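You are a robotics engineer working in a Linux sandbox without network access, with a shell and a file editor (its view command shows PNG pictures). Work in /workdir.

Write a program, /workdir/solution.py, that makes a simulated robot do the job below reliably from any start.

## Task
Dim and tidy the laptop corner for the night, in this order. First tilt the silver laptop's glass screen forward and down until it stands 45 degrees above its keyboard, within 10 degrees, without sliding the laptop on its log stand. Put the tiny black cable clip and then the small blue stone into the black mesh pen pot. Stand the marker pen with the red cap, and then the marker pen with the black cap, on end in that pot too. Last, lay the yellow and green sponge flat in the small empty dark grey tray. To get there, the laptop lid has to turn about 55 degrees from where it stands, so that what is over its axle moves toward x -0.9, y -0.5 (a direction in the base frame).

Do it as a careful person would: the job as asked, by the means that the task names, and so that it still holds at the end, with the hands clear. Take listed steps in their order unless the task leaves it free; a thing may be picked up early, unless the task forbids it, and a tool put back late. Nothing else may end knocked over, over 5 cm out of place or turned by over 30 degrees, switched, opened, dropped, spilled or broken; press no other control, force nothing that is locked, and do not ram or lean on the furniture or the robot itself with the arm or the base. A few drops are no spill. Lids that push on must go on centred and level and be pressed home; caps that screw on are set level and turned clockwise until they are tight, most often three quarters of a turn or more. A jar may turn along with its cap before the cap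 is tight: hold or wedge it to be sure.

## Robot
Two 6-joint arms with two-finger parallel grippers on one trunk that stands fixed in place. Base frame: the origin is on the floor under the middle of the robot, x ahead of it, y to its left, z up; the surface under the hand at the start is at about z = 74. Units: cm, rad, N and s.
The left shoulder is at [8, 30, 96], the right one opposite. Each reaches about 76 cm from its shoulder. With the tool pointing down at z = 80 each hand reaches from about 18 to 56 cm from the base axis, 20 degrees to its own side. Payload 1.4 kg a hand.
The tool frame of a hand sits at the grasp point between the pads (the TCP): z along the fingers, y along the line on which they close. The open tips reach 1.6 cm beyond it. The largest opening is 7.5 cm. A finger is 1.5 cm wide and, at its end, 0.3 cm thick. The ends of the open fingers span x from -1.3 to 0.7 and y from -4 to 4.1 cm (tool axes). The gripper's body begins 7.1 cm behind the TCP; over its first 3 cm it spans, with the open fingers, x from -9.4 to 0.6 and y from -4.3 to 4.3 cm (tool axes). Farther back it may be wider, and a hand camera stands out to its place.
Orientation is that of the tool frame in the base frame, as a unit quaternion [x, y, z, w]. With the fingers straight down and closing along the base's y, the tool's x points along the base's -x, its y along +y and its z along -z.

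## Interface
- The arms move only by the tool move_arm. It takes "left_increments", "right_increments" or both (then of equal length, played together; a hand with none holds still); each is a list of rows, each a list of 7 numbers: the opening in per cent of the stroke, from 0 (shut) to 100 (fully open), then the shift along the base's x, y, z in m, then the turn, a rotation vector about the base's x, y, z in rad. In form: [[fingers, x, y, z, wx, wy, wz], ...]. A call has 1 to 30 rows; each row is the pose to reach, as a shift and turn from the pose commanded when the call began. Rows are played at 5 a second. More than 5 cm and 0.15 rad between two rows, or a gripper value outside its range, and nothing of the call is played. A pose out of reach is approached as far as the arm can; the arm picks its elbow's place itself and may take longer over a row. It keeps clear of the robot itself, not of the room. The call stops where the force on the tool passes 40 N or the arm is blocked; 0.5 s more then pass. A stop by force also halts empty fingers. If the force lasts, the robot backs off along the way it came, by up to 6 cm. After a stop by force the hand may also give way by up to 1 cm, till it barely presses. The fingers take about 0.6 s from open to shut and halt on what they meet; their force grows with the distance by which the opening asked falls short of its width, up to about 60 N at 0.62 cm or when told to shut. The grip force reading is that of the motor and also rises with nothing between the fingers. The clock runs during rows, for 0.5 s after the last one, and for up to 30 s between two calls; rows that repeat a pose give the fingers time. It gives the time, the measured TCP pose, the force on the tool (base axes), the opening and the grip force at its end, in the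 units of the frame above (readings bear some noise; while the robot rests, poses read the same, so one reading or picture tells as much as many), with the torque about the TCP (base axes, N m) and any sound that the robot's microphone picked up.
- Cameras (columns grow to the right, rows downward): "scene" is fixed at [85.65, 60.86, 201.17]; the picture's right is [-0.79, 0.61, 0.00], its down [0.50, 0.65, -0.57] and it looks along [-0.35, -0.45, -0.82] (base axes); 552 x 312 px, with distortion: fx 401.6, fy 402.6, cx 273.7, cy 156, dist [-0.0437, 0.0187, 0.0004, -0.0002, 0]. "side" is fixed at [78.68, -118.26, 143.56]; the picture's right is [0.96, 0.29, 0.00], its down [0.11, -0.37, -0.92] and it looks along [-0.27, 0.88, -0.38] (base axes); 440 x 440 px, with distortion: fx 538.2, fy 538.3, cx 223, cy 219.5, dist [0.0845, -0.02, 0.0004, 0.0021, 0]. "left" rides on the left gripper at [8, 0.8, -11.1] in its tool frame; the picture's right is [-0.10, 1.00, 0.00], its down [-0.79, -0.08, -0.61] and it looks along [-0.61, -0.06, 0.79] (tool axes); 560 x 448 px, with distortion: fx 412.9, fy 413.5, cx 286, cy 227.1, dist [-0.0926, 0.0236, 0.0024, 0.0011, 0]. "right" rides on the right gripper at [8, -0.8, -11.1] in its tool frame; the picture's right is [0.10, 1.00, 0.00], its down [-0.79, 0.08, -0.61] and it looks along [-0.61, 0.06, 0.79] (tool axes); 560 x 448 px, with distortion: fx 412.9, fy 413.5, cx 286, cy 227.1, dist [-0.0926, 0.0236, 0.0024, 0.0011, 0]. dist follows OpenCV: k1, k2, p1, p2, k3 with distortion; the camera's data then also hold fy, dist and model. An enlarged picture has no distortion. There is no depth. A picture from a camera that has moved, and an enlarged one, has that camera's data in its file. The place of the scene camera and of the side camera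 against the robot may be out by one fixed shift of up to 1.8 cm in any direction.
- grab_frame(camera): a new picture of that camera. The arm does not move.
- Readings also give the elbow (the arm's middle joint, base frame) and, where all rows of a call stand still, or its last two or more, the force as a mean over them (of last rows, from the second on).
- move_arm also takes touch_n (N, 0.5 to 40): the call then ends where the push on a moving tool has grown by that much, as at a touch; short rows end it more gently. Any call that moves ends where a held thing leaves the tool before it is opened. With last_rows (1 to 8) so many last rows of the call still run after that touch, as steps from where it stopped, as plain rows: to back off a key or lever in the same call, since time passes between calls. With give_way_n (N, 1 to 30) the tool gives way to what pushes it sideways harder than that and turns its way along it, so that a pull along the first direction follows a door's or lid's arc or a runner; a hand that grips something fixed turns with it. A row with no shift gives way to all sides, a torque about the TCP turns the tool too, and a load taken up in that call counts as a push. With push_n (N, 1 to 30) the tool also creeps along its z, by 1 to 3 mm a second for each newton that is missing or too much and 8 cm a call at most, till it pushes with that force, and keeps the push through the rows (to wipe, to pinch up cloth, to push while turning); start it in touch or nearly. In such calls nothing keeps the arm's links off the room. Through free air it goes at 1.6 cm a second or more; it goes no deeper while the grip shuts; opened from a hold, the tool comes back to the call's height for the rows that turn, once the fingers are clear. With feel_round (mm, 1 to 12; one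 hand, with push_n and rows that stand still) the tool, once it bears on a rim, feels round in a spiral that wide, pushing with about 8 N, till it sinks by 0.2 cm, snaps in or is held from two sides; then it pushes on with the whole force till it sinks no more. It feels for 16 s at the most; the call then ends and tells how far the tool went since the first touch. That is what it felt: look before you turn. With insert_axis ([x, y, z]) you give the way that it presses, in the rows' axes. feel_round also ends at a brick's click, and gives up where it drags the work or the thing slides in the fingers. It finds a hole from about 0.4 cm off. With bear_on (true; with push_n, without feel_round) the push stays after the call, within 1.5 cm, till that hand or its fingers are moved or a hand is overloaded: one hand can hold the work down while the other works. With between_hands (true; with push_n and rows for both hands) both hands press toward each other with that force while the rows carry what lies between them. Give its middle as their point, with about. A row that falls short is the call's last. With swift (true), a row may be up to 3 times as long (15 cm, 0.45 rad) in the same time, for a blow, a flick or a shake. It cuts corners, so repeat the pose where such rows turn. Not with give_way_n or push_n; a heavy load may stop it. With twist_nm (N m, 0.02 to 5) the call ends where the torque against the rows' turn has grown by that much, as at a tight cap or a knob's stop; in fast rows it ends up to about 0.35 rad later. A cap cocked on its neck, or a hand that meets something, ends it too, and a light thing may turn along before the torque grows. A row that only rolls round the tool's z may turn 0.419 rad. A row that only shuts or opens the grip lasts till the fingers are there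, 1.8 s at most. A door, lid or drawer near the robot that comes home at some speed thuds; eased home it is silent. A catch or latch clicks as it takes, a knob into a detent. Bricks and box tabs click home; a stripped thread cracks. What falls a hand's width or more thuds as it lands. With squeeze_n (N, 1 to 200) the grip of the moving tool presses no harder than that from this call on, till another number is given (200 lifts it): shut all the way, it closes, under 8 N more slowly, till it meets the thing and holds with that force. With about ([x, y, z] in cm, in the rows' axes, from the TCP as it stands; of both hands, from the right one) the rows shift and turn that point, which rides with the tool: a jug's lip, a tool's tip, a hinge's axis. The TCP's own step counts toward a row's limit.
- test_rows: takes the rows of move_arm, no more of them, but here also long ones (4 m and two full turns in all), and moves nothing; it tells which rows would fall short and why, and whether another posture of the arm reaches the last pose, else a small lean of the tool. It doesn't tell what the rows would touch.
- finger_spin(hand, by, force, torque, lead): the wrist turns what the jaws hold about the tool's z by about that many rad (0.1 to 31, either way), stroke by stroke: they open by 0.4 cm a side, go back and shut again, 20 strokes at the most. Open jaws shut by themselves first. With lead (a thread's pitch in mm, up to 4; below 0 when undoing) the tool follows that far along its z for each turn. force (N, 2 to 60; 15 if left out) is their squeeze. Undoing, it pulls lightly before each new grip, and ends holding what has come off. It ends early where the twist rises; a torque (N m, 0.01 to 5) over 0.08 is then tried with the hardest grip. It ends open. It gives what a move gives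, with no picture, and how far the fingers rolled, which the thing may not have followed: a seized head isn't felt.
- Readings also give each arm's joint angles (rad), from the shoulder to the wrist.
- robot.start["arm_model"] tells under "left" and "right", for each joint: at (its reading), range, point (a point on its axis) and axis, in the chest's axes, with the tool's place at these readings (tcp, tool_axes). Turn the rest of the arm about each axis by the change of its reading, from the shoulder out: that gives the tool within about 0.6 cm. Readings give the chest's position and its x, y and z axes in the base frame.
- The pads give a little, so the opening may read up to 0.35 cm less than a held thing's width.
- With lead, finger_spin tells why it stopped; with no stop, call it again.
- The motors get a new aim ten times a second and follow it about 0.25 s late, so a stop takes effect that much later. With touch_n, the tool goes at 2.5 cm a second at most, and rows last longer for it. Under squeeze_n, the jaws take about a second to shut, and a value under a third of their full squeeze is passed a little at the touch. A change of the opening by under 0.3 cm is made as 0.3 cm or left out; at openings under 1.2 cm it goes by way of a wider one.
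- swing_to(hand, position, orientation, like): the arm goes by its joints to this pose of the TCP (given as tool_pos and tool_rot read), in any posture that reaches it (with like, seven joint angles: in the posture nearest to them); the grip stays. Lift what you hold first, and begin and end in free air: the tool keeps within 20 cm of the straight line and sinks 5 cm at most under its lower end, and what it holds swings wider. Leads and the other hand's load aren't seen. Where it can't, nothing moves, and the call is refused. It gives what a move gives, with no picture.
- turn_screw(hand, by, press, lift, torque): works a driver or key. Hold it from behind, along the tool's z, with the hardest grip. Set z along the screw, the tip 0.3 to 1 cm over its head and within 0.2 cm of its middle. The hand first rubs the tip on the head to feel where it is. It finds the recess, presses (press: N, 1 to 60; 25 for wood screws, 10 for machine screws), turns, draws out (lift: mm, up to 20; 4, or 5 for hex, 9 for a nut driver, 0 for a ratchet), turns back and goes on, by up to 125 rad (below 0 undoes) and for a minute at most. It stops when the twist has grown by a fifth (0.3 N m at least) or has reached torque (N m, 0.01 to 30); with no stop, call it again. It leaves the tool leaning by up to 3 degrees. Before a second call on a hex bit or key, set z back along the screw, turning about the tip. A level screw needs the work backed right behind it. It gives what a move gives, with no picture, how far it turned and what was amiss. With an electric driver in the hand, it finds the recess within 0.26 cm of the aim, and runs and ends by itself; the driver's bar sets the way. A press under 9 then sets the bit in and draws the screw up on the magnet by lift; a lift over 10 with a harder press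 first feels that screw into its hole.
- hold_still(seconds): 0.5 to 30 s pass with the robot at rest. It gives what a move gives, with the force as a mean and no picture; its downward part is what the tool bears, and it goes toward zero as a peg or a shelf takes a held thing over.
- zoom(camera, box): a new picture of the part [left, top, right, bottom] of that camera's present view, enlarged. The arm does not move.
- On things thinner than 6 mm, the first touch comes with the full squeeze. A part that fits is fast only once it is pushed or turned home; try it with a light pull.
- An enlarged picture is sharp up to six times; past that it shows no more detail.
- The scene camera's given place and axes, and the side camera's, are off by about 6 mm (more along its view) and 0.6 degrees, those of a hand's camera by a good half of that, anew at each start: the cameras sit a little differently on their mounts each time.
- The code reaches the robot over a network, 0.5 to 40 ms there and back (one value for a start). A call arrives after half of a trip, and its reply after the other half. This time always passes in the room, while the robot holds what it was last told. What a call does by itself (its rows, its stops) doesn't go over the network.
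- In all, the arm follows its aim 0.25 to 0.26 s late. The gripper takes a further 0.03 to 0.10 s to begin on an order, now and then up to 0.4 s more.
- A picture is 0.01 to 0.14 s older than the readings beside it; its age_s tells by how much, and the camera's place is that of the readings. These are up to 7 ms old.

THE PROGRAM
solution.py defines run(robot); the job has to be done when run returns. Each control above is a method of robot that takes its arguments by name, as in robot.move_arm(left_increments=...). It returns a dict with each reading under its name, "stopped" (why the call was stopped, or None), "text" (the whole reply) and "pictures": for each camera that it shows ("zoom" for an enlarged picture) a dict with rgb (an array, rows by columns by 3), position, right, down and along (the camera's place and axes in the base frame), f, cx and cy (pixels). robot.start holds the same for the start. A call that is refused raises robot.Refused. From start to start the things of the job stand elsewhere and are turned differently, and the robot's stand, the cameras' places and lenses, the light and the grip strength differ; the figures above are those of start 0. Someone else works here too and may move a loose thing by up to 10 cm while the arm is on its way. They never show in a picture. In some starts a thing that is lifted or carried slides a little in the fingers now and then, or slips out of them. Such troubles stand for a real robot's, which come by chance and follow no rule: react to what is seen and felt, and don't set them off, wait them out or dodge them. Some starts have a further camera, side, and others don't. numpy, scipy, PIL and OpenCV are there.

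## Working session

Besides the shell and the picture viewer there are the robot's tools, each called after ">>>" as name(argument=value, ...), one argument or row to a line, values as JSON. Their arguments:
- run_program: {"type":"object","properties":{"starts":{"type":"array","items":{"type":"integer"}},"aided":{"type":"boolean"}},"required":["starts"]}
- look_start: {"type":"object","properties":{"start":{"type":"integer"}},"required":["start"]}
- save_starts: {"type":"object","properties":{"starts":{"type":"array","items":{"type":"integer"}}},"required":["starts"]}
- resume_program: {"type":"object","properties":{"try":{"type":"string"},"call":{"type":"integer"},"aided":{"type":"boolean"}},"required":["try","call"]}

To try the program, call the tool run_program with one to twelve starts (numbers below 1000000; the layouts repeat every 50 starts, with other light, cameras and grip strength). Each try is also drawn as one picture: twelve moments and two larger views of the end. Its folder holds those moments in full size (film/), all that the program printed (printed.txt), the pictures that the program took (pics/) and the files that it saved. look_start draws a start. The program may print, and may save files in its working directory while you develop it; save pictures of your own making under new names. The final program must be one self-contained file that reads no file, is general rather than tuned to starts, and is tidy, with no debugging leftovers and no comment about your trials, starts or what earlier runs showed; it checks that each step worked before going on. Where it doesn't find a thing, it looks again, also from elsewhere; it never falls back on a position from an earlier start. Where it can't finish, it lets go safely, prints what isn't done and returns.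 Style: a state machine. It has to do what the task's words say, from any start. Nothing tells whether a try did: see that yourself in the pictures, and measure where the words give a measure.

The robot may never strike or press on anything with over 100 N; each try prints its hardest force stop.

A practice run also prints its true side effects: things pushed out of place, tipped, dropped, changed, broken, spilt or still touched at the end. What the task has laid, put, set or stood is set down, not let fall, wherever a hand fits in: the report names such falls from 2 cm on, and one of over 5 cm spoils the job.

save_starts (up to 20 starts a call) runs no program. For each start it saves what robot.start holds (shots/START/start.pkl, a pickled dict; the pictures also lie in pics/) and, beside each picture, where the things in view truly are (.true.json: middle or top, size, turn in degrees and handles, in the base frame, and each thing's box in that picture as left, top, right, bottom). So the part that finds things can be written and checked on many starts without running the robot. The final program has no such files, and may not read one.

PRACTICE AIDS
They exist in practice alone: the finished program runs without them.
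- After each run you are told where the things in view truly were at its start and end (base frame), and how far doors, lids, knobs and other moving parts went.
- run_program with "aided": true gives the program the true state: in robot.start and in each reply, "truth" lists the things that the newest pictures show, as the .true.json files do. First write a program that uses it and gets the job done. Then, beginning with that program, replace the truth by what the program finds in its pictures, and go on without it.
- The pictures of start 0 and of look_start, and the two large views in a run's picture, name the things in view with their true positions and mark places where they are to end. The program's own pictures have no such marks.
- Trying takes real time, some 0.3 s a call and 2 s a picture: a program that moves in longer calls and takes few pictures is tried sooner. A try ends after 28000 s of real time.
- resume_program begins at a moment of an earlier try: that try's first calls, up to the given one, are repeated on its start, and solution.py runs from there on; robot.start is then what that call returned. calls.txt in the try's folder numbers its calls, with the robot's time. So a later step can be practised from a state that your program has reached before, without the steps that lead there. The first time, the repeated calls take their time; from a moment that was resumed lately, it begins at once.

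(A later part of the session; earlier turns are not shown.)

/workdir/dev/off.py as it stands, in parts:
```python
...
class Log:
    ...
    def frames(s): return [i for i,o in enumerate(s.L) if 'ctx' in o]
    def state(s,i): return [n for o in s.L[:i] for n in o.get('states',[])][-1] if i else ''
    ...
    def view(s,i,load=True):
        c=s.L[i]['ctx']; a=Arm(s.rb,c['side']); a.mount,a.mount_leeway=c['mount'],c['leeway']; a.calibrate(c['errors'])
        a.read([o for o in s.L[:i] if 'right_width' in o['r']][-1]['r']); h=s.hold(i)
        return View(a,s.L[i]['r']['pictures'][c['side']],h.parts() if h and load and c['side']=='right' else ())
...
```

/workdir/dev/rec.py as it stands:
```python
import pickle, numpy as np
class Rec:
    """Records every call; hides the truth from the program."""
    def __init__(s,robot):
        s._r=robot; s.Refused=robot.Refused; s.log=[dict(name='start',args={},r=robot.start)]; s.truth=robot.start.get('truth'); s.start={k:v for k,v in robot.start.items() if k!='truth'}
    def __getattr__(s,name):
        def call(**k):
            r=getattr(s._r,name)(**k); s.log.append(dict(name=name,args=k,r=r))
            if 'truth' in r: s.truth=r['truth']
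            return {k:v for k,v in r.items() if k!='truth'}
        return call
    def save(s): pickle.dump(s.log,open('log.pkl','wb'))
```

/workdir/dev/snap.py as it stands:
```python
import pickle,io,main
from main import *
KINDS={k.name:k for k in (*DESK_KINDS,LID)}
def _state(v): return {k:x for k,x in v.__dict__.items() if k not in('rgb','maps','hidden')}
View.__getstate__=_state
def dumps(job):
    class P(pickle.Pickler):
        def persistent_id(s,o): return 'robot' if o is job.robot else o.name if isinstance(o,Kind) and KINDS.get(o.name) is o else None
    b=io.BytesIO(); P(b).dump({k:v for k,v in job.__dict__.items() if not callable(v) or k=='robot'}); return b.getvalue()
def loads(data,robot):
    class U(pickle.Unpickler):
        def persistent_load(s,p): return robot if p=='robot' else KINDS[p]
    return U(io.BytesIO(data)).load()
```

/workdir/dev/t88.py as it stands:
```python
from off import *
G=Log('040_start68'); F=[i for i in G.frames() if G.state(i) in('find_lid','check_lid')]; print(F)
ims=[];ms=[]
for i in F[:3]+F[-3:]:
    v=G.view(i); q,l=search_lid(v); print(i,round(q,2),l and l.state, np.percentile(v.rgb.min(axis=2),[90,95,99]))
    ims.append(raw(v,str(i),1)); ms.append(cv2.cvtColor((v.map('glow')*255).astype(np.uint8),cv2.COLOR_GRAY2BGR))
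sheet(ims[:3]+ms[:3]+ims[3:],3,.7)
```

```bash
cd /workdir && cat src/p6_job.py
```

```text
# -------------------------------------------------------------------------------------- job

def stance(x, y, z, heading, tilt):
    return shift(x, y, z) @ pointing(heading, tilt)


def down_to(pose, *heights):
    return [shift(z=height) @ pose for height in (*heights, 0)]


DESK_VIEWS = [stance(*values) for values in (
    (40, -28, 96, 0, 0.4), (40, -24, 100, 1.2, 0.4), (32, -44, 98, 0.8, -0.1), (26, -42, 95, 0.7, 0.3),
    (24, -30, 97, 0.2, 0), (22, -10, 98, 0.3, 0), (30, -22, 100, -0.7, 0.1), (32, -26, 100, -1.1, 0.3))]
FURTHER_DESK_VIEWS = [stance(*values) for values in (
    (46, -42, 96, -0.5, 0.2), (50, -30, 96, 0.3, 0.35), (46, -16, 97, 0.9, 0.35), (32, -8, 96, 1.0, 0.1),
    (26, -20, 94, 0.4, -0.3), (28, -44, 95, -0.8, -0.2))]
LID_VIEWS = {"right": [stance(28, -22, 106, 0.8, 1.1), stance(28, -10, 98, 0.9, 1.2), stance(32, -16, 98, 0.8, 1.2)],
             "left": [stance(32, 32, 98, 0, 1.0), stance(24, 26, 106, 0.4, 0.9), stance(32, 20, 98, 0.4, 1.1)]}
REST = {"right": stance(28, -36, 98, 0, 0.2), "left": stance(24, 48, 98, 0.7, 0.2)}

LID_GOAL, LID_TOLERANCE = 45 * DEG, 6 * DEG
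SQUEEZE = {CLIP: 15, STONE: 25, RED_MARKER: 25, BLACK_MARKER: 25, SPONGE: 2}
GRIP_WIDTH = {CLIP: (1.0, 3.0), STONE: (1.8, 3.8), RED_MARKER: (1.2, 2.3), BLACK_MARKER: (1.2, 2.3), SPONGE: (2.0, 7.0)}
STEPS = {LID: "tilt the laptop's screen to 45 degrees", CLIP: "put the cable clip into the pot",
         STONE: "put the blue stone into the pot", RED_MARKER: "stand the marker with the red cap in the pot",
         BLACK_MARKER: "stand the marker with the black cap in the pot", SPONGE: "lay the sponge in the tray"}
MOST_SETBACKS, MOST_STATES, MOST_PROBES = 8, 70, 4       # for each step
MOST_PUSH = 2.5                      # once the markers have pushed the pot so far, no more spots are tried
MOST_TIME = 1090.0


class State(Enum):
    SURVEY = auto()
    FIND_LID = auto()
    TILT_LID = auto()
    CHECK_LID = auto()
    SEARCH = auto()
    APPROACH = auto()
    GRASP = auto()
    AIM = auto()
    PUT_IN = auto()
    OFFER = auto()
    STAND = auto()
    LAY = auto()
    RELEASE = auto()
    SET_DOWN = auto()
    CHECK_POT = auto()
    CHECK_TRAY = auto()
    RECOVER = auto()
    FINISH = auto()
    DONE = auto()


class Job:
    """The state machine. Each state is a method of the same name that returns the next state."""

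    def __init__(self, robot):
        self.robot = robot
        self.right, self.left = Arm(robot, "right"), Arm(robot, "left")
        self.scene = Scene([self.right, self.left])
        self.todo = list(STEPS)
        self.plan = None
        self.hold = None
        self.feet = {}                   # the end that each marker in the pot stands on
        self.lost = set()                # the things that have to be searched for
        self.sought = set()              # those that have been, in this step
        self.released = False            # whether the thing was last seen in or over its place ...
        self.gone = False                # ... and has since been looked for all over the desk in vain
        self.watching = None             # while the left hand looks at the pot, its first picture
        self.unpushed = None             # the pot as it stood before the first marker
        self.setbacks = self.states = self.blind_looks = 0

    def run(self):
        state = State.SURVEY
        while state is not State.DONE:
            self.states += 1
            try:
                state = getattr(self, state.name.lower())()
            except (Setback, self.robot.Refused) as trouble:
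                print(f"Setback in {state.name}: {trouble}")
                if isinstance(trouble, Cornered) and self.plan:
                    self.scene.failures.append(self.plan.pose)
                self.setbacks += 1
                state = State.DONE if state is State.FINISH else State.RECOVER
            for view in self.scene.views:
                view.maps.clear()
            spent = self.setbacks > MOST_SETBACKS or self.states > MOST_STATES or self.right.time > MOST_TIME
            if spent and state is not State.DONE:
                state = State.FINISH
        for kind in self.todo:
            print(f"Not done: {STEPS[kind]}.")

    # Helpers

    @property
    def kind(self):
        return self.todo[0]

    @property
    def target(self):
        return TRAY if self.kind is SPONGE else POT

    @property
    def load(self):
        return self.hold.parts() if self.hold else ()

    def step_done(self):
        print(f"Done: {STEPS[self.todo.pop(0)]}.")
        self.released = self.gone = False
        self.lost, self.sought = set(), set()
        self.setbacks = self.states = self.blind_looks = 0
        return State.APPROACH if self.todo else State.FINISH

    def lose(self, kind):
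        self.lost.add(kind)
        return Setback(f"the {kind.name} is not where it was")

    def room(self, arm, *ignore):
        return Room(self.scene, arm, self.hold if arm is self.right else None, ignore)

    def go(self, arm, pose, *ignore):
        goal = arm.solve(pose)
        if goal is None:
            raise Setback("a pose is out of reach")
        arm.follow(self.room(arm, *ignore).route(goal, max(arm.width, arm.opening)))

    def look(self, arm):
        picture = self.robot.grab_frame(camera=arm.side)["pictures"][arm.side]
        return View(arm, picture, self.load if arm is self.right else ())

    def tour(self, arm, poses):
        """Pictures from those of the poses that are clear, one after the other."""
        for pose in poses:
            if self.room(arm).gap([pose], arm.width) > 1.5:
                with suppress(Cornered):
                    self.go(arm, pose)
                    yield self.look(arm)

    def sight(self, kind):
        """Takes a picture, brings the scene up to date with it and returns a thing as it lies from the hand."""
        view = self.look(self.right)
        sighting = self.scene.observe(view, kind)
        if sighting:
            view.play[:] = 0
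            view.reset()
            fit(sighting, [view], NEARBY)
        return sighting

    def inspect(self, kind):
        """Two pictures of the pot or the tray from different sides."""
        arm = self.right
        if not self.hold:
            arm.opening = STROKE
        room = self.room(arm, kind if kind is TRAY else None)
        poses = viewpoints(room, self.scene.things[kind], max(arm.width, arm.opening), self.load)
        views = list(islice(self.tour(arm, poses), 2))
        if not views:
            raise Setback(f"the {kind.name} can't be looked at")
        return views

    def inspect_pot(self):
        """Two pictures of the pot, and what they show in it."""
        views, pot = self.inspect(POT), self.scene.things[POT].copy()
        if fit(pot, views, NEARBY) < 0.8 * SURE:
            if POT not in self.sought:
                raise self.lose(POT)
            pot = self.scene.things[POT]
        feet = {marker: foot for marker, foot in self.feet.items() if not self.hold or marker is not self.kind}
        return views, self.scene.look_into(pot, views, feet)

    def watch(self):
        """Takes the pot's place and the held marker's pose from the left hand's camera."""
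        arm, scene, tool = self.left, self.scene, self.right.tool()
        if not self.watching:
            poses = watchpoints(self.room(arm), tool, self.hold)
            if not poses:
                raise Setback("the left hand has no view of the pot")
            arm.opening = STROKE
            self.go(arm, poses[3 * self.blind_looks % len(poses)])
        view = self.look(arm)
        if not self.watching:
            self.watching = view
            scene.align(view)
        view.play = self.watching.play
        view.reset()
        for part in hand_parts(self.right.width):
            view.hide(apply(tool, part))
        pot = scene.things[POT].copy()
        quality = fit_rim(pot, [view], 3.0)
        print("pot", round(quality, 2), pot.state[:3] - scene.things[POT].state[:3], end=" ")
        hold = find_held(view, tool, self.hold)
        if hold is None or quality < 0.7 * SURE:
            self.blind_looks += 1
            raise Setback("the left camera does not show the marker over the pot")
        self.hold, scene.things[POT] = hold, pot

    def park(self):
        if self.watching:
            self.go(self.left, REST["left"])
            self.watching = None

    def along(self, way):
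        """The poses that take the held marker along a planned way."""
        middle = self.scene.things[POT].state[:3]
        return [standing_pose(self.hold, self.plan.heading, middle + foot, lean) for foot, lean in way]

    def let_go(self, opening, retreat):
        """Opens the fingers where they are and withdraws them by this vector."""
        self.right.grip(opening)
        self.hold = None
        self.right.slide(shift(*retreat) @ self.right.tool(), pace=1.5)

    def let_go_of_sponge(self):
        """A fingertip that rubs up the sponge's side catches in it, and the hand swerves toward the robot as
        it begins to rise. So it begins before the fingers open, and goes on a little outward."""
        self.right.slide(shift(z=0.9) @ self.right.tool(), pace=0.5)
        self.let_go(STROKE, 2.8 * UP + 0.25 * toward(self.right.joints[0]))

    # The lid

    def survey(self):
        self.left.opening = 0
        self.left.slide(placed(self.left.tool(), np.array([26, self.left.tool()[1, 3], 95])))
        self.scene.survey(list(self.tour(self.right, DESK_VIEWS)))
        return State.FIND_LID

    def find_lid(self):
        for arm in (self.right, self.left):
            arm.opening = 0
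            sightings = (self.scene.find_lid(view) for view in self.tour(arm, LID_VIEWS[arm.side]))
            if not list(islice(filter(None, sightings), 2)):
                raise Setback(f"the {arm.side} camera does not show the laptop's screen")
        return State.TILT_LID

    def tilt_lid(self):
        arm, lid = self.left, self.scene.things[LID]
        poses = plan_tilting(self.room(arm, LID), lid, LID_GOAL + DEG)
        if poses is None:
            raise Setback("the lid is out of reach")
        self.go(arm, poses[0])
        arm.slide(poses[0], within=0.7)
        if arm.lower(poses[1], within=0.7) > 1.5:
            raise Setback("the fingers did not get behind the lid")
        try:
            arm.follow([arm.solve(pose) for pose in poses[2:-1]], pace=1.0)
        finally:
            edge = apply(arm.tool(), HOOK) - lid.state[:3]
            self.scene.things[LID] = Thing(LID, np.r_[lid.state[:4], np.arctan2(edge[2], edge @ toward(lid.state[3]))])
        arm.slide(poses[-1])
        self.go(arm, REST["left"])
        return State.CHECK_LID

    def check_lid(self):
        angles = (self.scene.measure_lid(view) for view in self.tour(self.right, LID_VIEWS["right"][::-1]))
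        angle = next(filter(None, angles), None)
        if angle is None:
            raise Setback("the laptop's screen does not show")
        print(f"The screen stands at {angle / DEG:.0f} degrees.")
        if angle > LID_GOAL + LID_TOLERANCE:
            raise Setback("the lid is not yet far enough down")
        return self.step_done() if angle > LID_GOAL - 10 * DEG else State.FINISH

    # Taking a thing

    def search(self):
        """Looks over the desk, near the hand first, till it has found what is lost."""
        arm, scene, views = self.right, self.scene, []
        then = State.AIM if self.hold else State.CHECK_POT if self.released and POT in self.lost else State.APPROACH
        self.lost |= {POT, TRAY, self.kind if then is State.APPROACH else POT} - scene.things.keys()
        self.sought |= self.lost
        if not self.hold:
            arm.opening = STROKE
        hidden = hand_mask(arm, arm.opening, self.load)
        near = np.r_[ring(4, 6, DESK), ring(10, 12, DESK)] + arm.tool()[:3, 3] * [1, 1, 0]
        poses = sorted(DESK_VIEWS, key=lambda pose: -share_in_view(arm, pose, hidden, near))
        for view in self.tour(arm, poses + FURTHER_DESK_VIEWS):
            if scene.observe(view, POT):
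                self.lost.discard(POT)
            views.append(view)
            if len(views) % 2 == 0:
                self.lost = scene.renew(self.lost, views)
                if not self.lost:
                    return then
        if self.lost == {self.kind} and self.released and self.target is POT:
            self.gone = True
            return State.CHECK_POT
        self.setbacks += 3
        raise Setback("not to be found: " + ", ".join(kind.name for kind in self.lost))

    def approach(self):
        arm, kind = self.right, self.kind
        if not {kind, POT, TRAY} <= self.scene.things.keys():
            return State.SEARCH
        thing = self.scene.things[kind].copy()
        plan = self.plan = plan_grasp(self.scene, arm, thing)[0]
        if plan is None:
            self.lost.add(kind)
            raise Setback(f"there is no way to take the {kind.name}")
        arm.opening = plan.opening
        grip = invert(thing.pose) @ plan.pose
        for pose in (*viewpoints(self.room(arm, kind), thing, plan.opening, like=plan.pose)[:1], None):
            self.go(arm, shift(z=HOVER) @ plan.pose if pose is None else pose)
            sighting = self.sight(kind)
            if sighting is None:
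                self.scene.failures.append(plan.pose)
                raise self.lose(kind)
            if sighting.distance(thing) > 1.2:
                return State.APPROACH
            sighting.state[2] = thing.state[2]
            if kind is STONE:
                sighting.state[3] = thing.state[3]
            plan.pose = sighting.pose @ grip
        return State.GRASP

    def grasp(self):
        arm, plan, kind = self.right, self.plan, self.kind
        if arm.descend(down_to(plan.pose, 4.0, 2.2)) > 0.8:
            self.scene.failures.append(plan.pose)
            raise Setback(f"the fingers did not get round the {kind.name}")
        missed = invert(arm.tool()) @ plan.pose
        arm.grip(0, squeeze_n=SQUEEZE[kind])
        narrowest, widest = GRIP_WIDTH[kind]
        if not narrowest < arm.width < widest:
            arm.grip(plan.opening)
            raise Setback(f"the fingers missed the {kind.name}")
        self.hold = Hold(kind, missed @ plan.hold.pose, plan.hold.foot, arm.width)
        self.released = False
        del self.scene.things[kind]
        arm.slide(shift(z=HOVER) @ plan.pose, pace=1.5)
        return State.AIM

    # Placing it

    def aim(self):
        """Makes sure where the pot or the tray is and, for a marker, where there is room."""
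        arm, target = self.right, self.scene.things[self.target]
        plan = plan_placing(self.scene, arm, self.hold)
        if plan is None:
            return State.SET_DOWN
        if self.kind in MARKERS:
            self.inspect_pot()
            return State.OFFER
        like = plan.pose if self.kind is SPONGE else None
        poses = viewpoints(self.room(arm, self.target if like is not None else None), target, arm.width, self.load, like)
        for pose in poses[:3]:
            self.go(arm, pose)
            sighting = self.sight(self.target)
            if sighting:
                self.scene.things[self.target] = resting(self.target, sighting.pose)
                break
        else:
            if self.target not in self.sought:
                raise self.lose(self.target)
        return State.LAY if self.kind is SPONGE else State.PUT_IN

    def put_in(self):
        arm, pot = self.right, self.scene.things[POT].copy()
        plan = plan_placing(self.scene, arm, self.hold)
        if plan is None:
            return State.SET_DOWN
        above = (DESK + POT_HEIGHT + 3 - apply(plan.pose, (0, 0, TIP))[2]) * UP
        self.go(arm, shift(*above) @ plan.pose)
        self.released = True
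        self.scene.stir()
        sighting = self.sight(POT)
        if sighting is None and self.setbacks == 0 or sighting and sighting.distance(pot) > 1.5:
            raise Setback("the pot does not show under the hand")
        pose = shift(*((sighting or pot).state - pot.state)[:2]) @ plan.pose
        if arm.descend(down_to(pose, above[2] - 1.3, above[2] - 2.6), within=0.5) >= 1.0 or arm.width < self.hold.width - 0.6:
            self.scene.failures.append(pose)
            raise Setback(f"the {self.kind.name} did not get into the pot")
        self.let_go(plan.opening, above)
        arm.grip(0)
        if arm.width > 0.5:
            self.hold = replace(self.plan.hold, width=arm.width)
            raise Setback(f"the {self.kind.name} stayed in the fingers")
        return State.CHECK_POT

    def offer(self):
        """Holds the marker over the pot, till the left camera shows it there as planned."""
        plan = self.plan = plan_placing(self.scene, self.right, self.hold)
        if plan is None:
            return State.SET_DOWN
        planned = self.along(plan.way_in)[0]
        self.go(self.right, planned)
        self.released, self.feet[self.kind] = True, self.hold.foot
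        self.watch()
        way = self.along(plan.way_in + plan.way_up)
        clear = self.room(self.right).gap(way, plan.opening, landing=True) > 0
        return State.STAND if clear and np.linalg.norm(difference(planned, way[0])) < 1.2 else State.OFFER

    def stand(self):
        """Lowers the marker's foot to the floor. Where it meets the stone or the clip, other spots are tried."""
        arm, scene, plan = self.right, self.scene, self.plan
        way = self.along(plan.way_in)
        arm.slide(way[1])
        arm.descend(way[2:], within=0.9)
        short = (arm.tool() - way[-1])[2, 3]
        print("short", round(short, 2), "spot", plan.way_in[-1][0], "lean", plan.way_up[-1][1], "score", round(plan.score, 1))
        scene.stir()
        self.unpushed = self.unpushed or scene.things[POT].copy()
        may_probe = len(scene.blocked) < MOST_PROBES and scene.things[POT].distance(self.unpushed) < MOST_PUSH
        if short > 3.2 or short > 1.0 and may_probe:
            arm.slide(way[0], pace=2.0)
            if short > 3.2:
                scene.failures.append(plan.pose)
                raise Setback(f"the {self.kind.name} did not get into the pot")
            scene.blocked.append(plan.way_in[-1][0][:2])
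            return State.AIM
        *inward, upright = (shift(z=short * (short > 1.0)) @ pose for pose in self.along(plan.way_up))
        for pose in inward[bool(scene.standing):]:
            arm.slide(pose, within=0.4, pace=0.8)
        arm.lower(upright, within=0.4)
        ends = apply(arm.tool(), self.hold.ends())
        print("ends", (ends - scene.things[POT].state[:3]).ravel())
        retreat, room = (ends[1] - ends[0]) * 0.45, self.room(arm)
        roomy = (opening for opening in (6.0, 5.0, 4.2) if room.gap(down_to(arm.tool(), 3), opening, landing=True) > 0.8)
        scene.standing[self.kind] = np.linspace(*ends, 18) - scene.things[POT].state[:3]
        scene.blocked.clear()
        self.let_go(next(roomy, plan.opening), retreat)
        self.park()
        return State.CHECK_POT

    def lay(self):
        arm = self.right
        plan = plan_placing(self.scene, arm, self.hold)
        if plan is None:
            return State.SET_DOWN
        self.go(arm, shift(z=HOVER) @ plan.pose, TRAY)
        if arm.descend(down_to(plan.pose, 4.4, 3.0, 1.7), within=0.3) > 0.7:
            raise Setback("the sponge did not get into the tray")
        return State.RELEASE

    def release(self):
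        """Lets go of the sponge. If it then hangs on a finger, setting it down and gripping it anew frees it."""
        arm, seated = self.right, self.right.tool()
        self.let_go_of_sponge()
        sponge = search_tray([self.look(arm)], self.scene.things[TRAY])
        if sponge and sponge.state[2] < DESK + TRAY_FLOOR + 0.7 or self.setbacks > MOST_SETBACKS - 4:
            arm.slide(shift(z=HOVER) @ seated)
            return State.CHECK_TRAY
        print("The sponge has not stayed in the tray.")
        self.setbacks += 1
        arm.lower(seated)
        arm.grip(0, squeeze_n=SQUEEZE[SPONGE])
        return State.RELEASE

    def set_down(self):
        """Puts the held thing on a bare part of the desk, where it can be taken in a better way."""
        arm, hold = self.right, self.hold
        self.park()
        plans = plan_setting_down(self.room(arm), hold)
        if not plans:
            raise Setback("there is no bare place on the desk")
        rests = [(plan, resting(hold.kind, plan.pose @ hold.pose)) for plan in plans]
        handy = (rest for rest in rests if plan_grasp(self.scene, arm, rest[1])[1])
        plan, thing = next(handy, rests[0])
        self.go(arm, shift(z=HOVER) @ plan.pose)
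        arm.descend(down_to(plan.pose, 3.5, 1.5), within=0.3)
        if hold.kind is SPONGE:
            self.let_go_of_sponge()
        else:
            self.let_go(plan.opening, HOVER * UP)
        self.scene.things[hold.kind] = thing
        return State.APPROACH

    # Checks

    def check_pot(self):
        kind, (views, shown) = self.kind, self.inspect_pot()
        for view in views:
            view.hide(apply(self.scene.things[POT].pose, POT.points))
        if not (kind in shown and kind in MARKERS) and self.scene.find(kind, views, self.scene.things[POT]):
            raise Setback(f"the {kind.name} lies beside the pot")
        return self.step_done() if kind in shown or self.gone else State.SEARCH

    def check_tray(self):
        views, tray = self.inspect(TRAY), self.scene.things[TRAY].copy()
        sponge = search_tray(views, tray)
        if sponge is None:
            raise Setback("the sponge does not show in the tray")
        bulk = apply(sponge.pose, LAID_SPONGES[-1].points)
        for view in views:
            view.hide(bulk)
        refine(tray, views, (12, 7, 4), NEARBY)
        corners = np.abs(apply(invert(tray.pose), bulk)[:, :2])
        print("sponge", corners.max(axis=0), tray.state - self.scene.things[TRAY].state)
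        if abs(sponge.state[4]) < 0.1 and np.all(corners < np.array(TRAY_INSIDE) / 2 + 0.5):
            return self.step_done()
        self.scene.things[SPONGE] = Thing(SPONGE, (*sponge.state[:3], sponge.state[3] - np.pi / 2, 0), "not sponge")
        self.setbacks += 1
        return State.APPROACH

    # Setbacks and the end

    def recover(self):
        """Lifts the hands clear and takes stock."""
        for arm in (self.left, self.right):
            room = self.room(arm)
            if room.clearance(arm.joints, arm.width) < AMPLE:
                arm.slide(arm.tool(room.raised(arm.joints, HOVER, arm.width)), pace=2.0)
        self.park()
        if self.kind is LID:
            if LID not in self.scene.things or self.scene.things[LID].state[4] > 80 * DEG:
                return State.FIND_LID
            self.go(self.left, REST["left"])
            return State.TILT_LID if self.scene.things[LID].state[4] > LID_GOAL + LID_TOLERANCE else State.CHECK_LID
        if self.hold:
            self.right.grip(0, squeeze_n=SQUEEZE[self.kind])
            if self.right.width < GRIP_WIDTH[self.kind][0]:
                self.hold = None
        if self.lost or not (self.hold or self.kind in self.scene.things):
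            return State.SEARCH
        return State.AIM if self.hold else State.APPROACH

    def finish(self):
        if self.hold:
            self.set_down()
        for arm in (self.right, self.left):
            self.go(arm, REST[arm.side])
        return State.DONE


def run(robot):
    cv2.setNumThreads(1)
    Job(robot).run()
```

```bash
cd /workdir && cat src/p4_scene.py; sed -n 308,365p src/p3_vision.py
```

```text
# ------------------------------------------------------------------------------------ scene

SURE = 0.55                          # the match from which a thing counts as seen
NEARBY = np.array([1.0, 1.0, 0.1, 0.3, 1e-3])
FLOOR_STEPS = np.linalg.norm(FLOOR_SPOTS[:, None] - FLOOR_SPOTS, axis=2)
# Dropped into the pot, the stone and the clip mostly come to rest some way from its middle.
FLOOR_HABITS = -np.array([[0.8], [1.8]]) * (np.linalg.norm(FLOOR_SPOTS, axis=1) - [[1.4], [2.0]]) ** 2


class Scene:
    """What all the pictures tell together: where the things are and how the arms err."""

    def __init__(self, arms):
        self.arms = arms
        self.views = []
        self.things = {}
        self.odds = 0 * FLOOR_HABITS     # what the pictures tell of where the stone and the clip lie in the pot ...
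        self.lying = {}                  # ... and their likeliest places, from its middle
        self.standing = {}               # points along the markers in the pot, from its middle
        self.blocked = []                # spots at which a marker did not reach the pot's floor
        self.failures = []               # tool poses in which something went wrong
        self.bare = np.zeros(MAP_X.shape, bool)       # the cells of the map in which the desk has been seen
        self.clutter = np.full(MAP_X.shape, 99.0, np.float32)

    def attach(self, thing, view, sighting):
        """Counts the edges round a sighting in one picture as those of this thing."""
        view.outlines[thing] = view.outline(sighting, 3)

    def adjust(self, scales=(6, 3, 2), arms=None):
        """Fits the arms' errors, each picture's joint play and all things to all edges that these arms have seen."""
        arms = arms or self.arms
        views = [view for view in self.views if view.outlines and view.arm in arms]
        things = list(dict.fromkeys(thing for view in views for thing in view.outlines))
        sizes = [ARM_ERRORS] * len(arms) + [6] * len(views) + [5] * len(things)
        slots = dict(zip([*arms, *views, *things], np.split(np.arange(sum(sizes)), np.cumsum(sizes))))
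        stiffness = np.concatenate([np.ones(sum(sizes) - 5 * len(things))] + [t.leeway ** -2.0 for t in things])
        for scale in scales:
            strain = np.concatenate([arm.errors for arm in arms] + [view.play for view in views]
                                    + [thing.state - thing.expected for thing in things])
            matrix, pull = np.diag(stiffness), stiffness * strain
            for view in views:
                for thing, outline in view.outlines.items():
                    errors, by_state, by_camera = view.misfit(outline, thing)
                    rows = np.c_[by_camera @ view.motion, by_state]
                    slot = np.r_[slots[view.arm], slots[view], slots[thing]]
                    weighted = rows.T * weights(errors, scale)
                    matrix[np.ix_(slot, slot)] += weighted @ rows
                    pull[slot] += weighted @ errors
            step = -np.linalg.solve(matrix, pull)
            for arm in arms:
                arm.calibrate(arm.errors + step[slots[arm]])
            for thing in things:
                thing.state += step[slots[thing]]
            for view in views:
                view.play += step[slots[view]]
            for view in self.views:
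                view.camera = view.locate(np.r_[view.arm.errors, view.play])

    def survey(self, views):
        """Calibrates an arm on the plainest things in its pictures, then finds all things in them."""
        find_fingertips(views)
        self.views += views
        for kind in (SPONGE, TRAY, POT, RED_MARKER, STONE):
            finds = [(view, sighting) for view in views
                     for quality, sighting in search(kind, [view], most=2) if quality > SURE]
            groups = [[(view, other) for view, other in finds if sighting.resembles(other)] for _, sighting in finds]
            group = max(groups, key=len, default=[])
            if len(group) > 1:
                thing = group[0][1].copy()
                for view, sighting in group:
                    sighting.state[3] = thing.state[3] + wrapped(sighting.state[3] - thing.state[3], kind.period)
                    self.attach(thing, view, sighting)
        self.adjust((200, 60, 20, 8, 4, 2, 2))
        for view in views:
            view.outlines.clear()
        self.map_clutter(views)
        for kind in DESK_KINDS:
            self.find(kind, views)
        self.adjust()
        self.map_clutter(views)

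    def renew(self, kinds, views):
        """Finds these things anew, wherever they are now; returns those that the pictures do not show.
        The black marker is found before the clip, which its cap resembles."""
        sought = [kind for kind in DESK_KINDS if kind in kinds or kind is BLACK_MARKER and CLIP in kinds]
        earlier = {kind: self.things.pop(kind) for kind in sought if kind in self.things}
        self.map_clutter(views)
        near = {kind: earlier.get(kind) for kind in (POT, TRAY)}
        missing = {kind for kind in sought if self.find(kind, views, near.get(kind)) is None} & kinds
        self.things = {**earlier, **self.things}
        self.adjust()
        self.map_clutter(views)
        return missing

    def observe(self, view, wanted=None):
        """Adds a picture; returns the wanted thing as it shows it, if that is about where it was."""
        self.views.append(view)
        sightings = {kind: self.confirm(kind, view, kind in (wanted, POT)) for kind in DESK_KINDS}
        self.adjust((4, 2))
        return sightings.get(wanted)

    def find(self, kind, views, near=None):
        """Searches these pictures for a thing, if asked only near where it was, and takes note of what it finds."""
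        others = [thing for other, thing in self.things.items() if other not in (kind, LID, TRAY if kind is SPONGE else None)]
        for quality, thing in search(kind, views):
            taken = any(other.covers(thing.state[:3], 0.3) for other in others)
            if quality > SURE and self.lies_free(thing, views) and not taken and thing.distance(near or thing) < 14:
                self.things[kind] = thing
                for view in views:
                    self.confirm(kind, view)
                return thing
        return None

    def lies_free(self, thing, views):
        """Whether there is bare desk round a thing, as there is not round a key or a knot that looks like it.
        One picture has to show all round a small thing, or it may be the corner of a larger one."""
        length, width, _ = thing.kind.size
        close, wide = (apply(thing.pose, slab(length + 2 * gap, width + 2 * gap, width / 2 + gap, 0, 0, steps=7))
                       for gap in (1.2, 2.2))
        whole = thing.kind not in (CLIP, STONE) or max(view.shows(close) for view in views) > 0.9
        return whole and np.mean(self.from_clutter(np.r_[close, wide]) > 0) > 0.4

    def confirm(self, kind, view, follow=False):
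        """The thing as this picture shows it, if it shows it where it was; to follow it, also a little way off."""
        thing = self.things.get(kind)
        if thing is None or view.sees(thing) < (0.25 if follow else 0.6):
            return None
        sighting = thing.copy()
        seen = fit(sighting, [view], NEARBY) > SURE * (0.6 if kind in MARKERS and follow else 0.9)
        if seen and (follow or sighting.distance(thing) < 1.0):
            if sighting.distance(thing) > 1.0:
                thing = self.things[kind] = sighting.copy()
            if thing.cue is None:
                self.attach(thing, view, sighting)
        if kind is POT and (seen or view.sees(thing) < 0.6):
            view.hide(apply(thing.pose, kind.points))
        return sighting if seen else None

    def look_into(self, pot, views, feet):
        """Takes from these pictures where the pot is, how the markers with these feet stand in it and where the
        stone and the clip lie. Returns which of them show in it."""
        self.things[POT] = pot
        odds = np.array([floor_odds(view, pot) for view in views])
        self.odds += odds.sum(axis=0) * [[STONE not in self.things], [1]]
        stone, clip = self.odds + FLOOR_HABITS
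        pairs = stone[:, None] + clip - 3 * ramp(FLOOR_STEPS, 2.6, 1.6)
        self.lying = dict(zip((STONE, CLIP), FLOOR_SPOTS[list(np.unravel_index(pairs.argmax(), pairs.shape)), :2]))
        plainest = (odds.mean(axis=0) + FLOOR_HABITS / 3).max(axis=1)
        print("lying", *self.lying.values(), plainest, end=" ")
        shown = {kind for kind, odds in zip((STONE, CLIP), plainest) if odds > 1.2}
        for marker, foot in feet.items():
            before = self.standing.get(marker, np.linspace(0, 2 * MARKER_END * UP, 18))
            quality, points = search_standing(marker, foot, views, pot, before)
            print("standing", marker.name[16:19], round(quality, 2), points[[0, -1]].ravel())
            if quality > 0.45:
                self.standing[marker] = points
                shown.add(marker)
                for view in views:
                    view.hide((pot.state[:3] + points[:, None] + disc(0.6, 0, 0)).reshape(-1, 3))
        return shown

    def stir(self):
        """Allows for the things on the pot's floor having been pushed about."""
        odds = self.odds - self.odds.max(axis=1, keepdims=True)
        self.odds = (odds[:, None] - 0.3 * FLOOR_STEPS ** 2).max(axis=2)

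    def align(self, view):
        """Calibrates an arm so that this picture shows the pot where the other arm has found it."""
        pot = self.things[POT].copy()
        sightings = [Thing(POT, pot.state + [0, 0, lift, 0, 0]) for lift in (0, -1.2, 1.2)]
        quality, sighting = max(((fit_rim(seed, [view], 4.0), seed) for seed in sightings), key=lambda find: find[0])
        print("align", round(quality, 2), sighting.state[:3] - pot.state[:3])
        if quality > 0.7 * SURE:
            pot.leeway = np.array([0.1, 0.1, 0.03, 1.0, 1e-3])
            self.views.append(view)
            self.attach(pot, view, sighting)
            self.adjust((100, 30, 10, 4, 2), [view.arm])
            self.views.pop()

    def find_lid(self, view):
        """The lid as this picture shows it, or None."""
        quality, sighting = search_lid(view)
        if quality < SURE:
            return None
        self.views.append(view)
        self.attach(self.things.setdefault(LID, sighting.copy()), view, sighting)
        view.reset()
        self.adjust((100, 30, 10, 4, 2))
        return sighting

    def measure_lid(self, view):
        """The lid's angle in this picture, or None."""
        seeds = [Thing(LID, np.r_[self.things[LID].state[:4], angle]) for angle in np.arange(15, 115, 5) * DEG]
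        fits = [refine(seed, [view], (14, 7, 4), np.array([0.7, 0.7, 0.7, 0.03, 0.1])) for seed in seeds]
        lid = max(fits, key=lambda fit: match(fit, [view]))
        if match(lid, [view]) < SURE:
            return None
        self.things[LID].state[4] = lid.state[4]
        return lid.state[4]

    def map_clutter(self, views):
        """Finds, for each cell, how far it is from anything that is neither bare desk nor a known thing."""
        values, shown = from_above(views, "desk", DESK)
        known = np.zeros(MAP_X.shape, np.uint8)
        for kind, thing in self.things.items():
            if kind is not LID:
                corners = apply(thing.pose, slab(*kind.size[:2], 0.5, 0, 0))[:, :2]
                cv2.fillConvexPoly(known, hull(cells_at(corners)).astype(np.int32), 1)
        self.bare |= ((values * shown).max(axis=0) > 0.5) | (cv2.dilate(known, round_brush(7)) > 0)
        bare = cv2.morphologyEx(self.bare.astype(np.uint8), cv2.MORPH_CLOSE, round_brush(3))
        _, labels = cv2.connectedComponents(cv2.morphologyEx(bare, cv2.MORPH_OPEN, round_brush(4)))
        desk = labels == np.bincount(labels.ravel(), labels.ravel() > 0).argmax()
        front = MAP_X[0, np.argmax(desk.sum(axis=0) > 20 / CELL)]
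        free = (desk | (MAP_X < front + 1)).astype(np.uint8)
        self.clutter = CELL * (cv2.distanceTransform(free, cv2.DIST_L2, 3)
                               - cv2.distanceTransform(1 - free, cv2.DIST_L2, 3))

    def from_clutter(self, points):
        """How far these points are from clutter, as seen from above; below 0 within it."""
        return sample(self.clutter, np.clip(cells_at(points), 0, np.array(MAP_X.shape[::-1]) - 1))

        rise = rise * ~(hidden[:, :-8] | hidden[:, 8:])
        best = np.argmax(rise * (1 - 0.5 * (across / (reach + 1)) ** 2), axis=1)
        inside = np.clip(best, 1, len(across) - 2)
        before, peak, after = (rise[each, inside + k] for k in (-1, 0, 1))
        fraction = np.clip(0.5 * (before - after) / np.minimum(before - 2 * peak + after, -1e-6), -1, 1)
        return across[inside] + 0.5 * fraction, (peak > 0.12) & (best == inside) & shown, shown

    def misfit(self, outline, thing):
        """How many pixels each point lies off its edge, and how that grows with the thing's state
        and as the camera shifts and turns."""
        points = apply(thing.pose, outline.points)
        local = apply(invert(self.camera), points)
        scaled = outline.normals * self.arm.lens.diagonal()[:2]
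        rate = np.c_[scaled, -(scaled * local[:, :2]).sum(axis=1) / local[:, 2]] / local[:, 2:]
        rate = rate @ self.camera[:3, :3].T
        errors = ((self.project(points) - outline.pixels) * outline.normals).sum(axis=1)
        return (errors, np.c_[rate, np.cross(points - thing.state[:3], rate)] @ thing.motion,
                -np.c_[rate, np.cross(points - self.camera[:3, 3], rate)])

    def rim_bands(self, place, offsets):
        """For a pot at each offset from a place: how many short arcs of its rim show as a plain band
        between two edges, and how many are in view."""
        rings = place + np.array([ring(radius, 120, z) for radius in (POT_RADIUS, POT_RADIUS - POT_WALL)
                                  for z in (POT_RIM, POT_HEIGHT)])
        pixels = self.project(rings)
        normals = np.gradient(pixels.mean(axis=0), axis=0)[:, ::-1] * [1, -1]
        normals /= np.linalg.norm(normals, axis=1, keepdims=True) + 1e-6
        order = (pixels * normals).sum(axis=2).argsort(axis=0)
        at = self.project(rings[order[[0, -1]], np.arange(120)] + offsets[:, None, None])
        arcs = (len(offsets), 2, -1, 5)
        shown = (sample(self.hidden, at, outside=1) == 0).reshape(arcs).all(axis=(1, 3))
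        rise = (sample(self.map("slope"), at) * normals).sum(axis=3).reshape(arcs).mean(axis=3)
        band = sample(self.map("light"), at.mean(axis=1)).reshape(len(offsets), -1, 5)
        plain = ramp(band.max(axis=2), 0.8, 0.5) * ramp(band.std(axis=2), 0.08, 0.03)
        return (np.tanh(np.abs(rise) / 0.04).prod(axis=1) * plain * shown).sum(axis=1), shown.sum(axis=1)

    def colours(self, thing):
        """How well points inside a thing's plainest part, where they are in view, have its colour."""
        part = thing.kind.parts[0]
        pixels = self.project(apply(thing.pose, part.points))
        inner = pixels.mean(axis=0) + np.array([.2, .45, .7])[:, None, None] * (pixels - pixels.mean(axis=0))
        return sample(self.map(part.colour), inner)[sample(self.hidden, inner, outside=1) == 0]

    def spill(self, thing):
        """How well points just outside a thing, where they are in view, have its colour."""
        points = apply(thing.pose, thing.kind.points)
        edge, normals = along_hull(points, self.project(points))
        scale = self.arm.lens[0, 0] / np.linalg.norm(thing.state[:3] - self.camera[:3, 3])
        around = self.project(edge) + 0.7 * scale * normals
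        return sample(self.map(thing.kind.parts[0].colour), around)[sample(self.hidden, around, outside=1) == 0]

    def shows(self, points):
        """The share of these points that lie in the clear part of the picture."""
        return np.mean(sample(self.hidden, self.project(points), outside=1) == 0)

    def sees(self, thing):
        return self.shows(apply(thing.pose, thing.kind.points))
```

```bash
cd /workdir && cat dev/off.py; cat dev/wrap.py
```

```text
import sys,pickle,time,json; sys.path[:0]=['/workdir','/workdir/dev']
from main import *
import main
from e2 import things
np.set_printoptions(precision=2,suppress=True,linewidth=170)
class R: pass
NAMES={CLIP:'cable clip',STONE:'blue stone',RED_MARKER:'marker pen',BLACK_MARKER:'marker pen',SPONGE:'sponge',TRAY:'parts tray',POT:'pen pot'}
def true_things(truth):
    T=things(truth); o={}
    for K in DESK_KINDS:
        tt=[t for t in T if t[0]==NAMES[K]]
        if tt: t=tt[-1] if K is BLACK_MARKER else tt[0]; o[K]=Thing(K,(*t[1],DESK,t[2],0))
    for t in truth:
        if t['name']=='laptop lid': o[LID]=Thing(LID,(*t['pivot'],np.radians(210),np.radians(t['now'])))
    return o
def load(d):
    L=pickle.load(open(f'/workdir/runs/{d}/log.pkl','rb')); rb=R(); rb.start=L[0]['r']; return L,{s:Arm(rb,s) for s in('right','left')}
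def views(L,arms):
    for o in L[1:]:
        if o['name']=='move_arm':
            for a in arms.values(): a.read(o['r'])
        if o['name']=='grab_frame' and o['args']['camera'] in arms:
            s=o['args']['camera']; yield View(arms[s],o['r']['pictures'][s])
def draw(v,ths,label=''):
    im=np.clip(v.rgb[:,:,::-1]*1.3,0,255).astype(np.uint8); im[v.hidden>0]//=2
    for t in ths:
        for p in [x.points for x in t.kind.parts]: cv2.polylines(im,[(hull(v.project(apply(t.pose,p)))*16).astype(np.int32)],True,(0,255,255),1,cv2.LINE_AA,4)
    cv2.putText(im,label,(5,440),0,.8,(0,255,255)); return im
def sheet(ims,n=4,f=.75,name='a'):
    ims=[cv2.resize(i,None,fx=f,fy=f,interpolation=cv2.INTER_AREA) for i in ims]; ims+=[ims[0]*0]*(-len(ims)%n)
    cv2.imwrite(f'/workdir/view/{name}.png',np.vstack([np.hstack(ims[i:i+n]) for i in range(0,len(ims),n)]))
def crop(v,t,half,size=280,reach=4,gain=1.6):
    u=v.project(t.state[:3]+[0,0,t.kind.size[2]/2]); h=half*413/np.linalg.norm(t.state[:3]-v.camera[:3,3]); k=size/2/h
    M=np.array([[k,0,size/2-k*u[0]],[0,k,size/2-k*u[1]]]); im=np.clip(v.rgb[:,:,::-1]*gain,0,255).astype(np.uint8); im[v.hidden>0]//=2
    im=cv2.warpAffine(im,M,(size,size),flags=cv2.INTER_CUBIC); f=lambda p:p@M[:,:2].T+M[:,2]
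    for p in [x.points for x in t.kind.parts]: cv2.polylines(im,[(hull(f(v.project(apply(t.pose,p))))*16).astype(np.int32)],True,(0,255,255),1,cv2.LINE_AA,4)
    for p in f(v.outline(t,reach).pixels): cv2.circle(im,tuple(p.round().astype(int).tolist()),2,(0,0,255),-1)
    c=v.colours(t); cv2.putText(im,f'{match(t,[v]):.2f} c{c.mean() if len(c) else 0:.2f}',(3,14),0,.5,(255,0,255)); return im
def calibrated(d,n=8):
    """views calibrated on the true things"""
    L,arms=load(d); T=true_things(L[0]['r']['truth']); S=Scene(list(arms.values())); g=views(L,arms); V=[next(g) for _ in range(n)]
    S.survey(V)
    for t in T.values(): t.leeway=np.array([.05,.05,.03,.01,1e-3])
    for it in range(3):
        for v in V:
            v.outlines={}; v.reset()
            for K in DESK_KINDS:
                s=refine(T[K].copy(),[v],(10,6,4),NEARBY)
                if match(s,[v])>.45: v.outlines[T[K]]=v.outline(s,3)
        S.adjust()
    return S,T,V

def shot_truth(st):
    import glob
    best=[]
    for f in sorted(glob.glob(f'/workdir/shots/{st}/pics/*.true.json')):
        for t in json.load(open(f))['things']:
            key=(t['name'],str(t.get('centre',t.get('top'))))
            if key not in [k for k,_ in best]: best.append((key,t))
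    sc=json.load(open(f'/workdir/shots/{st}/pics/000_scene.true.json'))['things']
    keys=[(t['name'],str(t.get('centre',t.get('top')))) for t in sc]
    return sc+[t for k,t in best if k not in keys]
KINDS={k.name:k for k in (*DESK_KINDS,LID)}
class Log:
    def __init__(s,d):
        s.L=pickle.load(open(f'/workdir/runs/{d}/log.pkl','rb')); s.rb=R(); s.rb.start=s.L[0]['r']
        if 'origin' in s.L[0]: s.rb.start=pickle.load(open(f'/workdir/runs/{d}/start.pkl','rb')); s.base=s.L[0]['origin'][1]
    def frames(s): return [i for i,o in enumerate(s.L) if 'ctx' in o]
    def state(s,i): return [n for o in s.L[:i] for n in o.get('states',[])][-1] if i else ''
    def hold(s,i):
        h=s.L[i]['ctx']['hold']; return h and Hold(KINDS[h[0]],*h[1:])
    def things(s,i): return {KINDS[k]:Thing(KINDS[k],v) for k,v in s.L[i]['ctx']['things'].items()}
    def truth(s,i): return s.L[i]['r'].get('truth',[])
    def view(s,i,load=True):
        c=s.L[i]['ctx']; a=Arm(s.rb,c['side']); a.mount,a.mount_leeway=c['mount'],c['leeway']; a.calibrate(c['errors'])
        a.read([o for o in s.L[:i] if 'right_width' in o['r']][-1]['r']); h=s.hold(i)
        return View(a,s.L[i]['r']['pictures'][c['side']],h.parts() if h and load and c['side']=='right' else ())
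def raw(v,label='',gain=1.3,gamma=1):
    im=np.clip(255*(v.rgb[:,:,::-1]/255)**gamma*gain,0,255).astype(np.uint8); cv2.putText(im,label,(5,440),0,.8,(0,255,255)); return im
import sys,time,traceback,pickle,os,json,zlib; sys.path[:0]=['/workdir','/workdir/dev']
import numpy as np, main
from main import *
from rec import Rec
import snap
np.set_printoptions(precision=2,suppress=True,linewidth=170)
RESUME=None
STOP=None
EXP=None
def run(robot):
    import resource; print({k:v for k,v in os.environ.items() if 'THREAD' in k},cv2.getNumThreads()); cv2.setNumThreads(1); R=Rec(robot); t0=time.process_time(); first=None
    if RESUME:
        first,data=pickle.load(open(f'/workdir/runs/{RESUME[0]}/snaps.pkl','rb'))[RESUME[1]][0]
        job=Job.__new__(Job); R.log[0]['origin']=RESUME
        job.__dict__.update(Job(Rec(type('R',(),dict(Refused=robot.Refused,start=pickle.load(open(f'/workdir/runs/{RESUME[0]}/start.pkl','rb')))))).__dict__)
        job.__dict__.update(snap.loads(zlib.decompress(data),R)); job.survey=lambda:State[(RESUME[2] or first).upper()]
        for v in job.scene.views: v.maps={}
        if 'right_width' in robot.start: job.right.read(robot.start); job.left.read(robot.start)
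        R.log[0]['r']={**{k:v for k,v in pickle.load(open(f'/workdir/runs/{RESUME[0]}/start.pkl','rb')).items() if k=='pictures'},**R.log[0]['r']}
        pickle.dump(pickle.load(open(f'/workdir/runs/{RESUME[0]}/start.pkl','rb')),open('start.pkl','wb'))
    else: job=Job(R); pickle.dump(robot.start,open('start.pkl','wb'))
    snaps={}; base=RESUME[1] if RESUME else 0
    def traced(name):
        f=getattr(job,name)
        def g():
            if name==STOP or STOP=='sponge' and job.todo[:1]==[SPONGE]: job.todo=[]; return State.DONE
            print(f'[{base+len(R.log)-1} t{job.right.time:.0f}] {name}',end=' ' if QUIET else '\n')
            snaps.setdefault(base+len(R.log)-1,[]).append((name,zlib.compress(snap.dumps(job),1)))
            R.log[-1].setdefault('states',[]).append(name); return f()
        setattr(job,name,g)
    QUIET=True
    for s in State:
        if s is not State.DONE: traced(s.name.lower())
    look=job.look
    def look2(arm):
        v=look(arm); h=job.hold
        R.log[-1]['ctx']=dict(side=arm.side,errors=arm.errors.copy(),mount=arm.mount,leeway=arm.mount_leeway,hold=h and (h.kind.name,h.pose,h.foot,h.width),tool=job.right.tool(),rwidth=job.right.width,watching=bool(job.watching),things={k.name:t.state.copy() for k,t in job.scene.things.items()})
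        return v
    job.look=look2
    if EXP: exec(open("/workdir/dev/"+EXP).read(),dict(globals(),job=job))
    out=sys.stdout; sys.stdout=open('trace.txt','w')
    try: job.run()
    except Exception: print(traceback.format_exc())
    finally: sys.stdout.close(); sys.stdout=out; print(''.join(l[l.find('Setback'):] if 'Setback' in l else l for l in open('trace.txt') if 'Setback' in l or 'Not done' in l or 'Error' in l),end=''); print('cpu',round(time.process_time()-t0),'calls',len(R.log),'MB',resource.getrusage(0).ru_maxrss>>10); R.save(); pickle.dump(snaps,open('snaps.pkl','wb'))
```

```bash
cd /workdir/dev && python3 t88.py && cat > t89.py <<'E'
from off import *
import glob,os
# brightness statistics of the first right / left frames over all runs
for d in sorted(os.listdir('/workdir/runs')):
    if int(d[:3])<23: continue
    try: G=Log(d)
    except Exception as e: continue
    if 'origin' in G.L[0]: continue
    out=[]
    for side in('right','left'):
        F=[i for i in G.frames() if G.state(i)=='find_lid' and G.L[i]['ctx']['side']==side]
        if not F: continue
        rgb=G.L[F[0]]['r']['pictures'][side]['rgb']; m=cv2.GaussianBlur(rgb,(0,0),1).min(axis=2)
        out.append(np.percentile(m,[50,90,97,99.5]).astype(int))
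    F=[i for i in G.frames() if G.state(i)=='survey']
    if F: v=G.view(F[0]); out.append(v.desk_colour.astype(int))
    print(d,*out)
E
python3 t89.py
```

```text
[20, 22, 24, 26, 28, 30, 32, 34, 36, 38, 40, 42, 44, 46, 48, 50, 52, 54, 56, 58, 60, 62, 64, 72, 74, 76, 85, 87, 89, 92, 94, 96]
20 0.0 None [ 65. 178. 180.]
22 0.0 None [106. 181. 183.]
24 0.0 None [ 87. 181. 183.]
92 0.0 None [ 94. 184. 187.]
94 0.0 None [109. 171. 173.]
96 0.0 None [ 66. 180. 183.]
023_start112 [ 23  93 245 247] [ 33 253 254 255] [142 141 135]
023_start2 [ 26 169 254 255] [ 54 254 255 255] [146 141 133]
023_start3 [ 25 104 255 255] [ 33 252 254 255] [153 150 143]
023_start9 [ 21  98 227 229] [ 43 254 255 255] [140 137 128]
024_start15 [ 27 100 255 255] [ 33 253 254 255] [162 161 152]
024_start16 [ 21  97 245 248] [ 30 218 245 253] [134 133 128]
024_start18 [ 24  96 237 240] [ 36 254 255 255] [153 149 140]
024_start19 [ 24 110 240 245] [ 46 250 254 255] [127 125 118]
024_start20 [ 27 107 254 255] [ 29 215 217 219] [146 144 137]
024_start23 [ 21 129 241 243] [ 42 244 253 254] [145 142 130]
026_start10 [ 21 146 243 254] [ 30 246 249 252] [128 119 109]
026_start27 [ 28 106 255 255] [ 35 248 252 254] [142 142 134]
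026_start30 [ 27 101 245 246] [ 36 248 249 250] [140 135 125]
026_start32 [ 23 108 248 250] [ 34 254 254 255] [150 142 129]
026_start33 [ 25  99 254 255] [ 31 251 253 254] [150 149 139]
026_start7 [ 26 104 249 251] [ 38 254 255 255] [141 141 132]
027_start13 [ 26 102 255 255] [ 37 254 255 255] [134 133 125]
027_start22 [ 25 103 255 255] [ 33 254 255 255] [140 138 134]
027_start28 [ 19  99 238 240] [ 30 234 236 238] [140 134 122]
027_start38 [ 26 103 253 254] [ 33 229 231 232] [129 130 121]
027_start5 [ 19  92 210 211] [ 35 254 255 255] [140 128 115]
027_start8 [ 23 162 255 255] [ 41 231 233 235] [125 119 109]
032_start11 [ 29 188 254 255] [ 42 254 254 255] [179 157 137]
032_start14 [ 28 107 254 255] [ 38 254 255 255] [136 135 126]
032_start17 [ 25 111 254 255] [ 32 247 248 248] [148 144 131]
032_start21 [ 25 131 255 255] [ 33 244 246 248] [133 130 121]
032_start28 [ 19 101 238 240] [ 30 234 236 238] [139 133 121]
032_start6 [ 27 112 254 255] [ 24 195 196 197] [150 148 136]
034_start24 [ 22 100 231 246] [ 35 254 255 255] [145 148 141]
034_start25 [ 25 127 254 255] [ 36 254 255 255] [145 138 127]
034_start26 [ 23  94 235 236] [ 36 254 255 255] [133 133 122]
034_start29 [ 26 104 255 255] [ 41 254 255 255] [134 135 128]
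034_start31 [ 29 153 255 255] [ 53 255 255 255] [132 133 128]
034_start34 [ 22  94 230 231] [ 28 233 235 237] [108 109 101]
035_start31 [ 29 162 255 255] [ 52 255 255 255] [132 133 127]
035_start34 [ 22  95 230 231] [ 28 233 235 237] [108 109 101]
035_start35 [ 21  93 225 227] [ 36 254 254 255] [141 139 129]
035_start36 [ 25 104 254 255] [ 37 254 255 255] [144 145 140]
035_start37 [ 24 124 238 240] [ 30 235 238 240] [137 144 142]
035_start39 [ 23  90 243 245] [ 40 253 254 255] [132 130 121]
036_start0 [ 24 103 255 255] [ 30 251 253 254] [120 120 116]
036_start1 [ 24  97 247 249] [ 27 231 232 234] [141 145 138]
036_start12 [ 22  87 243 245] [ 35 254 254 255] [131 131 122]
036_start36 [ 25 104 254 255] [ 37 254 255 255] [145 146 140]
036_start4 [ 25 105 250 253] [ 30 243 245 247] [140 142 134]
036_start53 [ 27 109 255 255] [ 32 254 255 255] [134 141 142]
039_start0
040_start52 [ 23 131 254 255] [ 42 240 243 245] [125 122 111]
040_start55 [ 25 110 254 255] [ 29 232 237 240] [139 137 130]
040_start59 [ 21  96 244 244] [ 31 244 246 247] [130 130 124]
040_start65 [ 24  93 247 249] [ 31 254 255 255] [162 163 156]
040_start66 [ 24 105 253 254] [ 28 225 229 232] [135 134 128]
040_start68 [ 14  69 179 181] [ 29 232 234 235] [97 99 95]
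```

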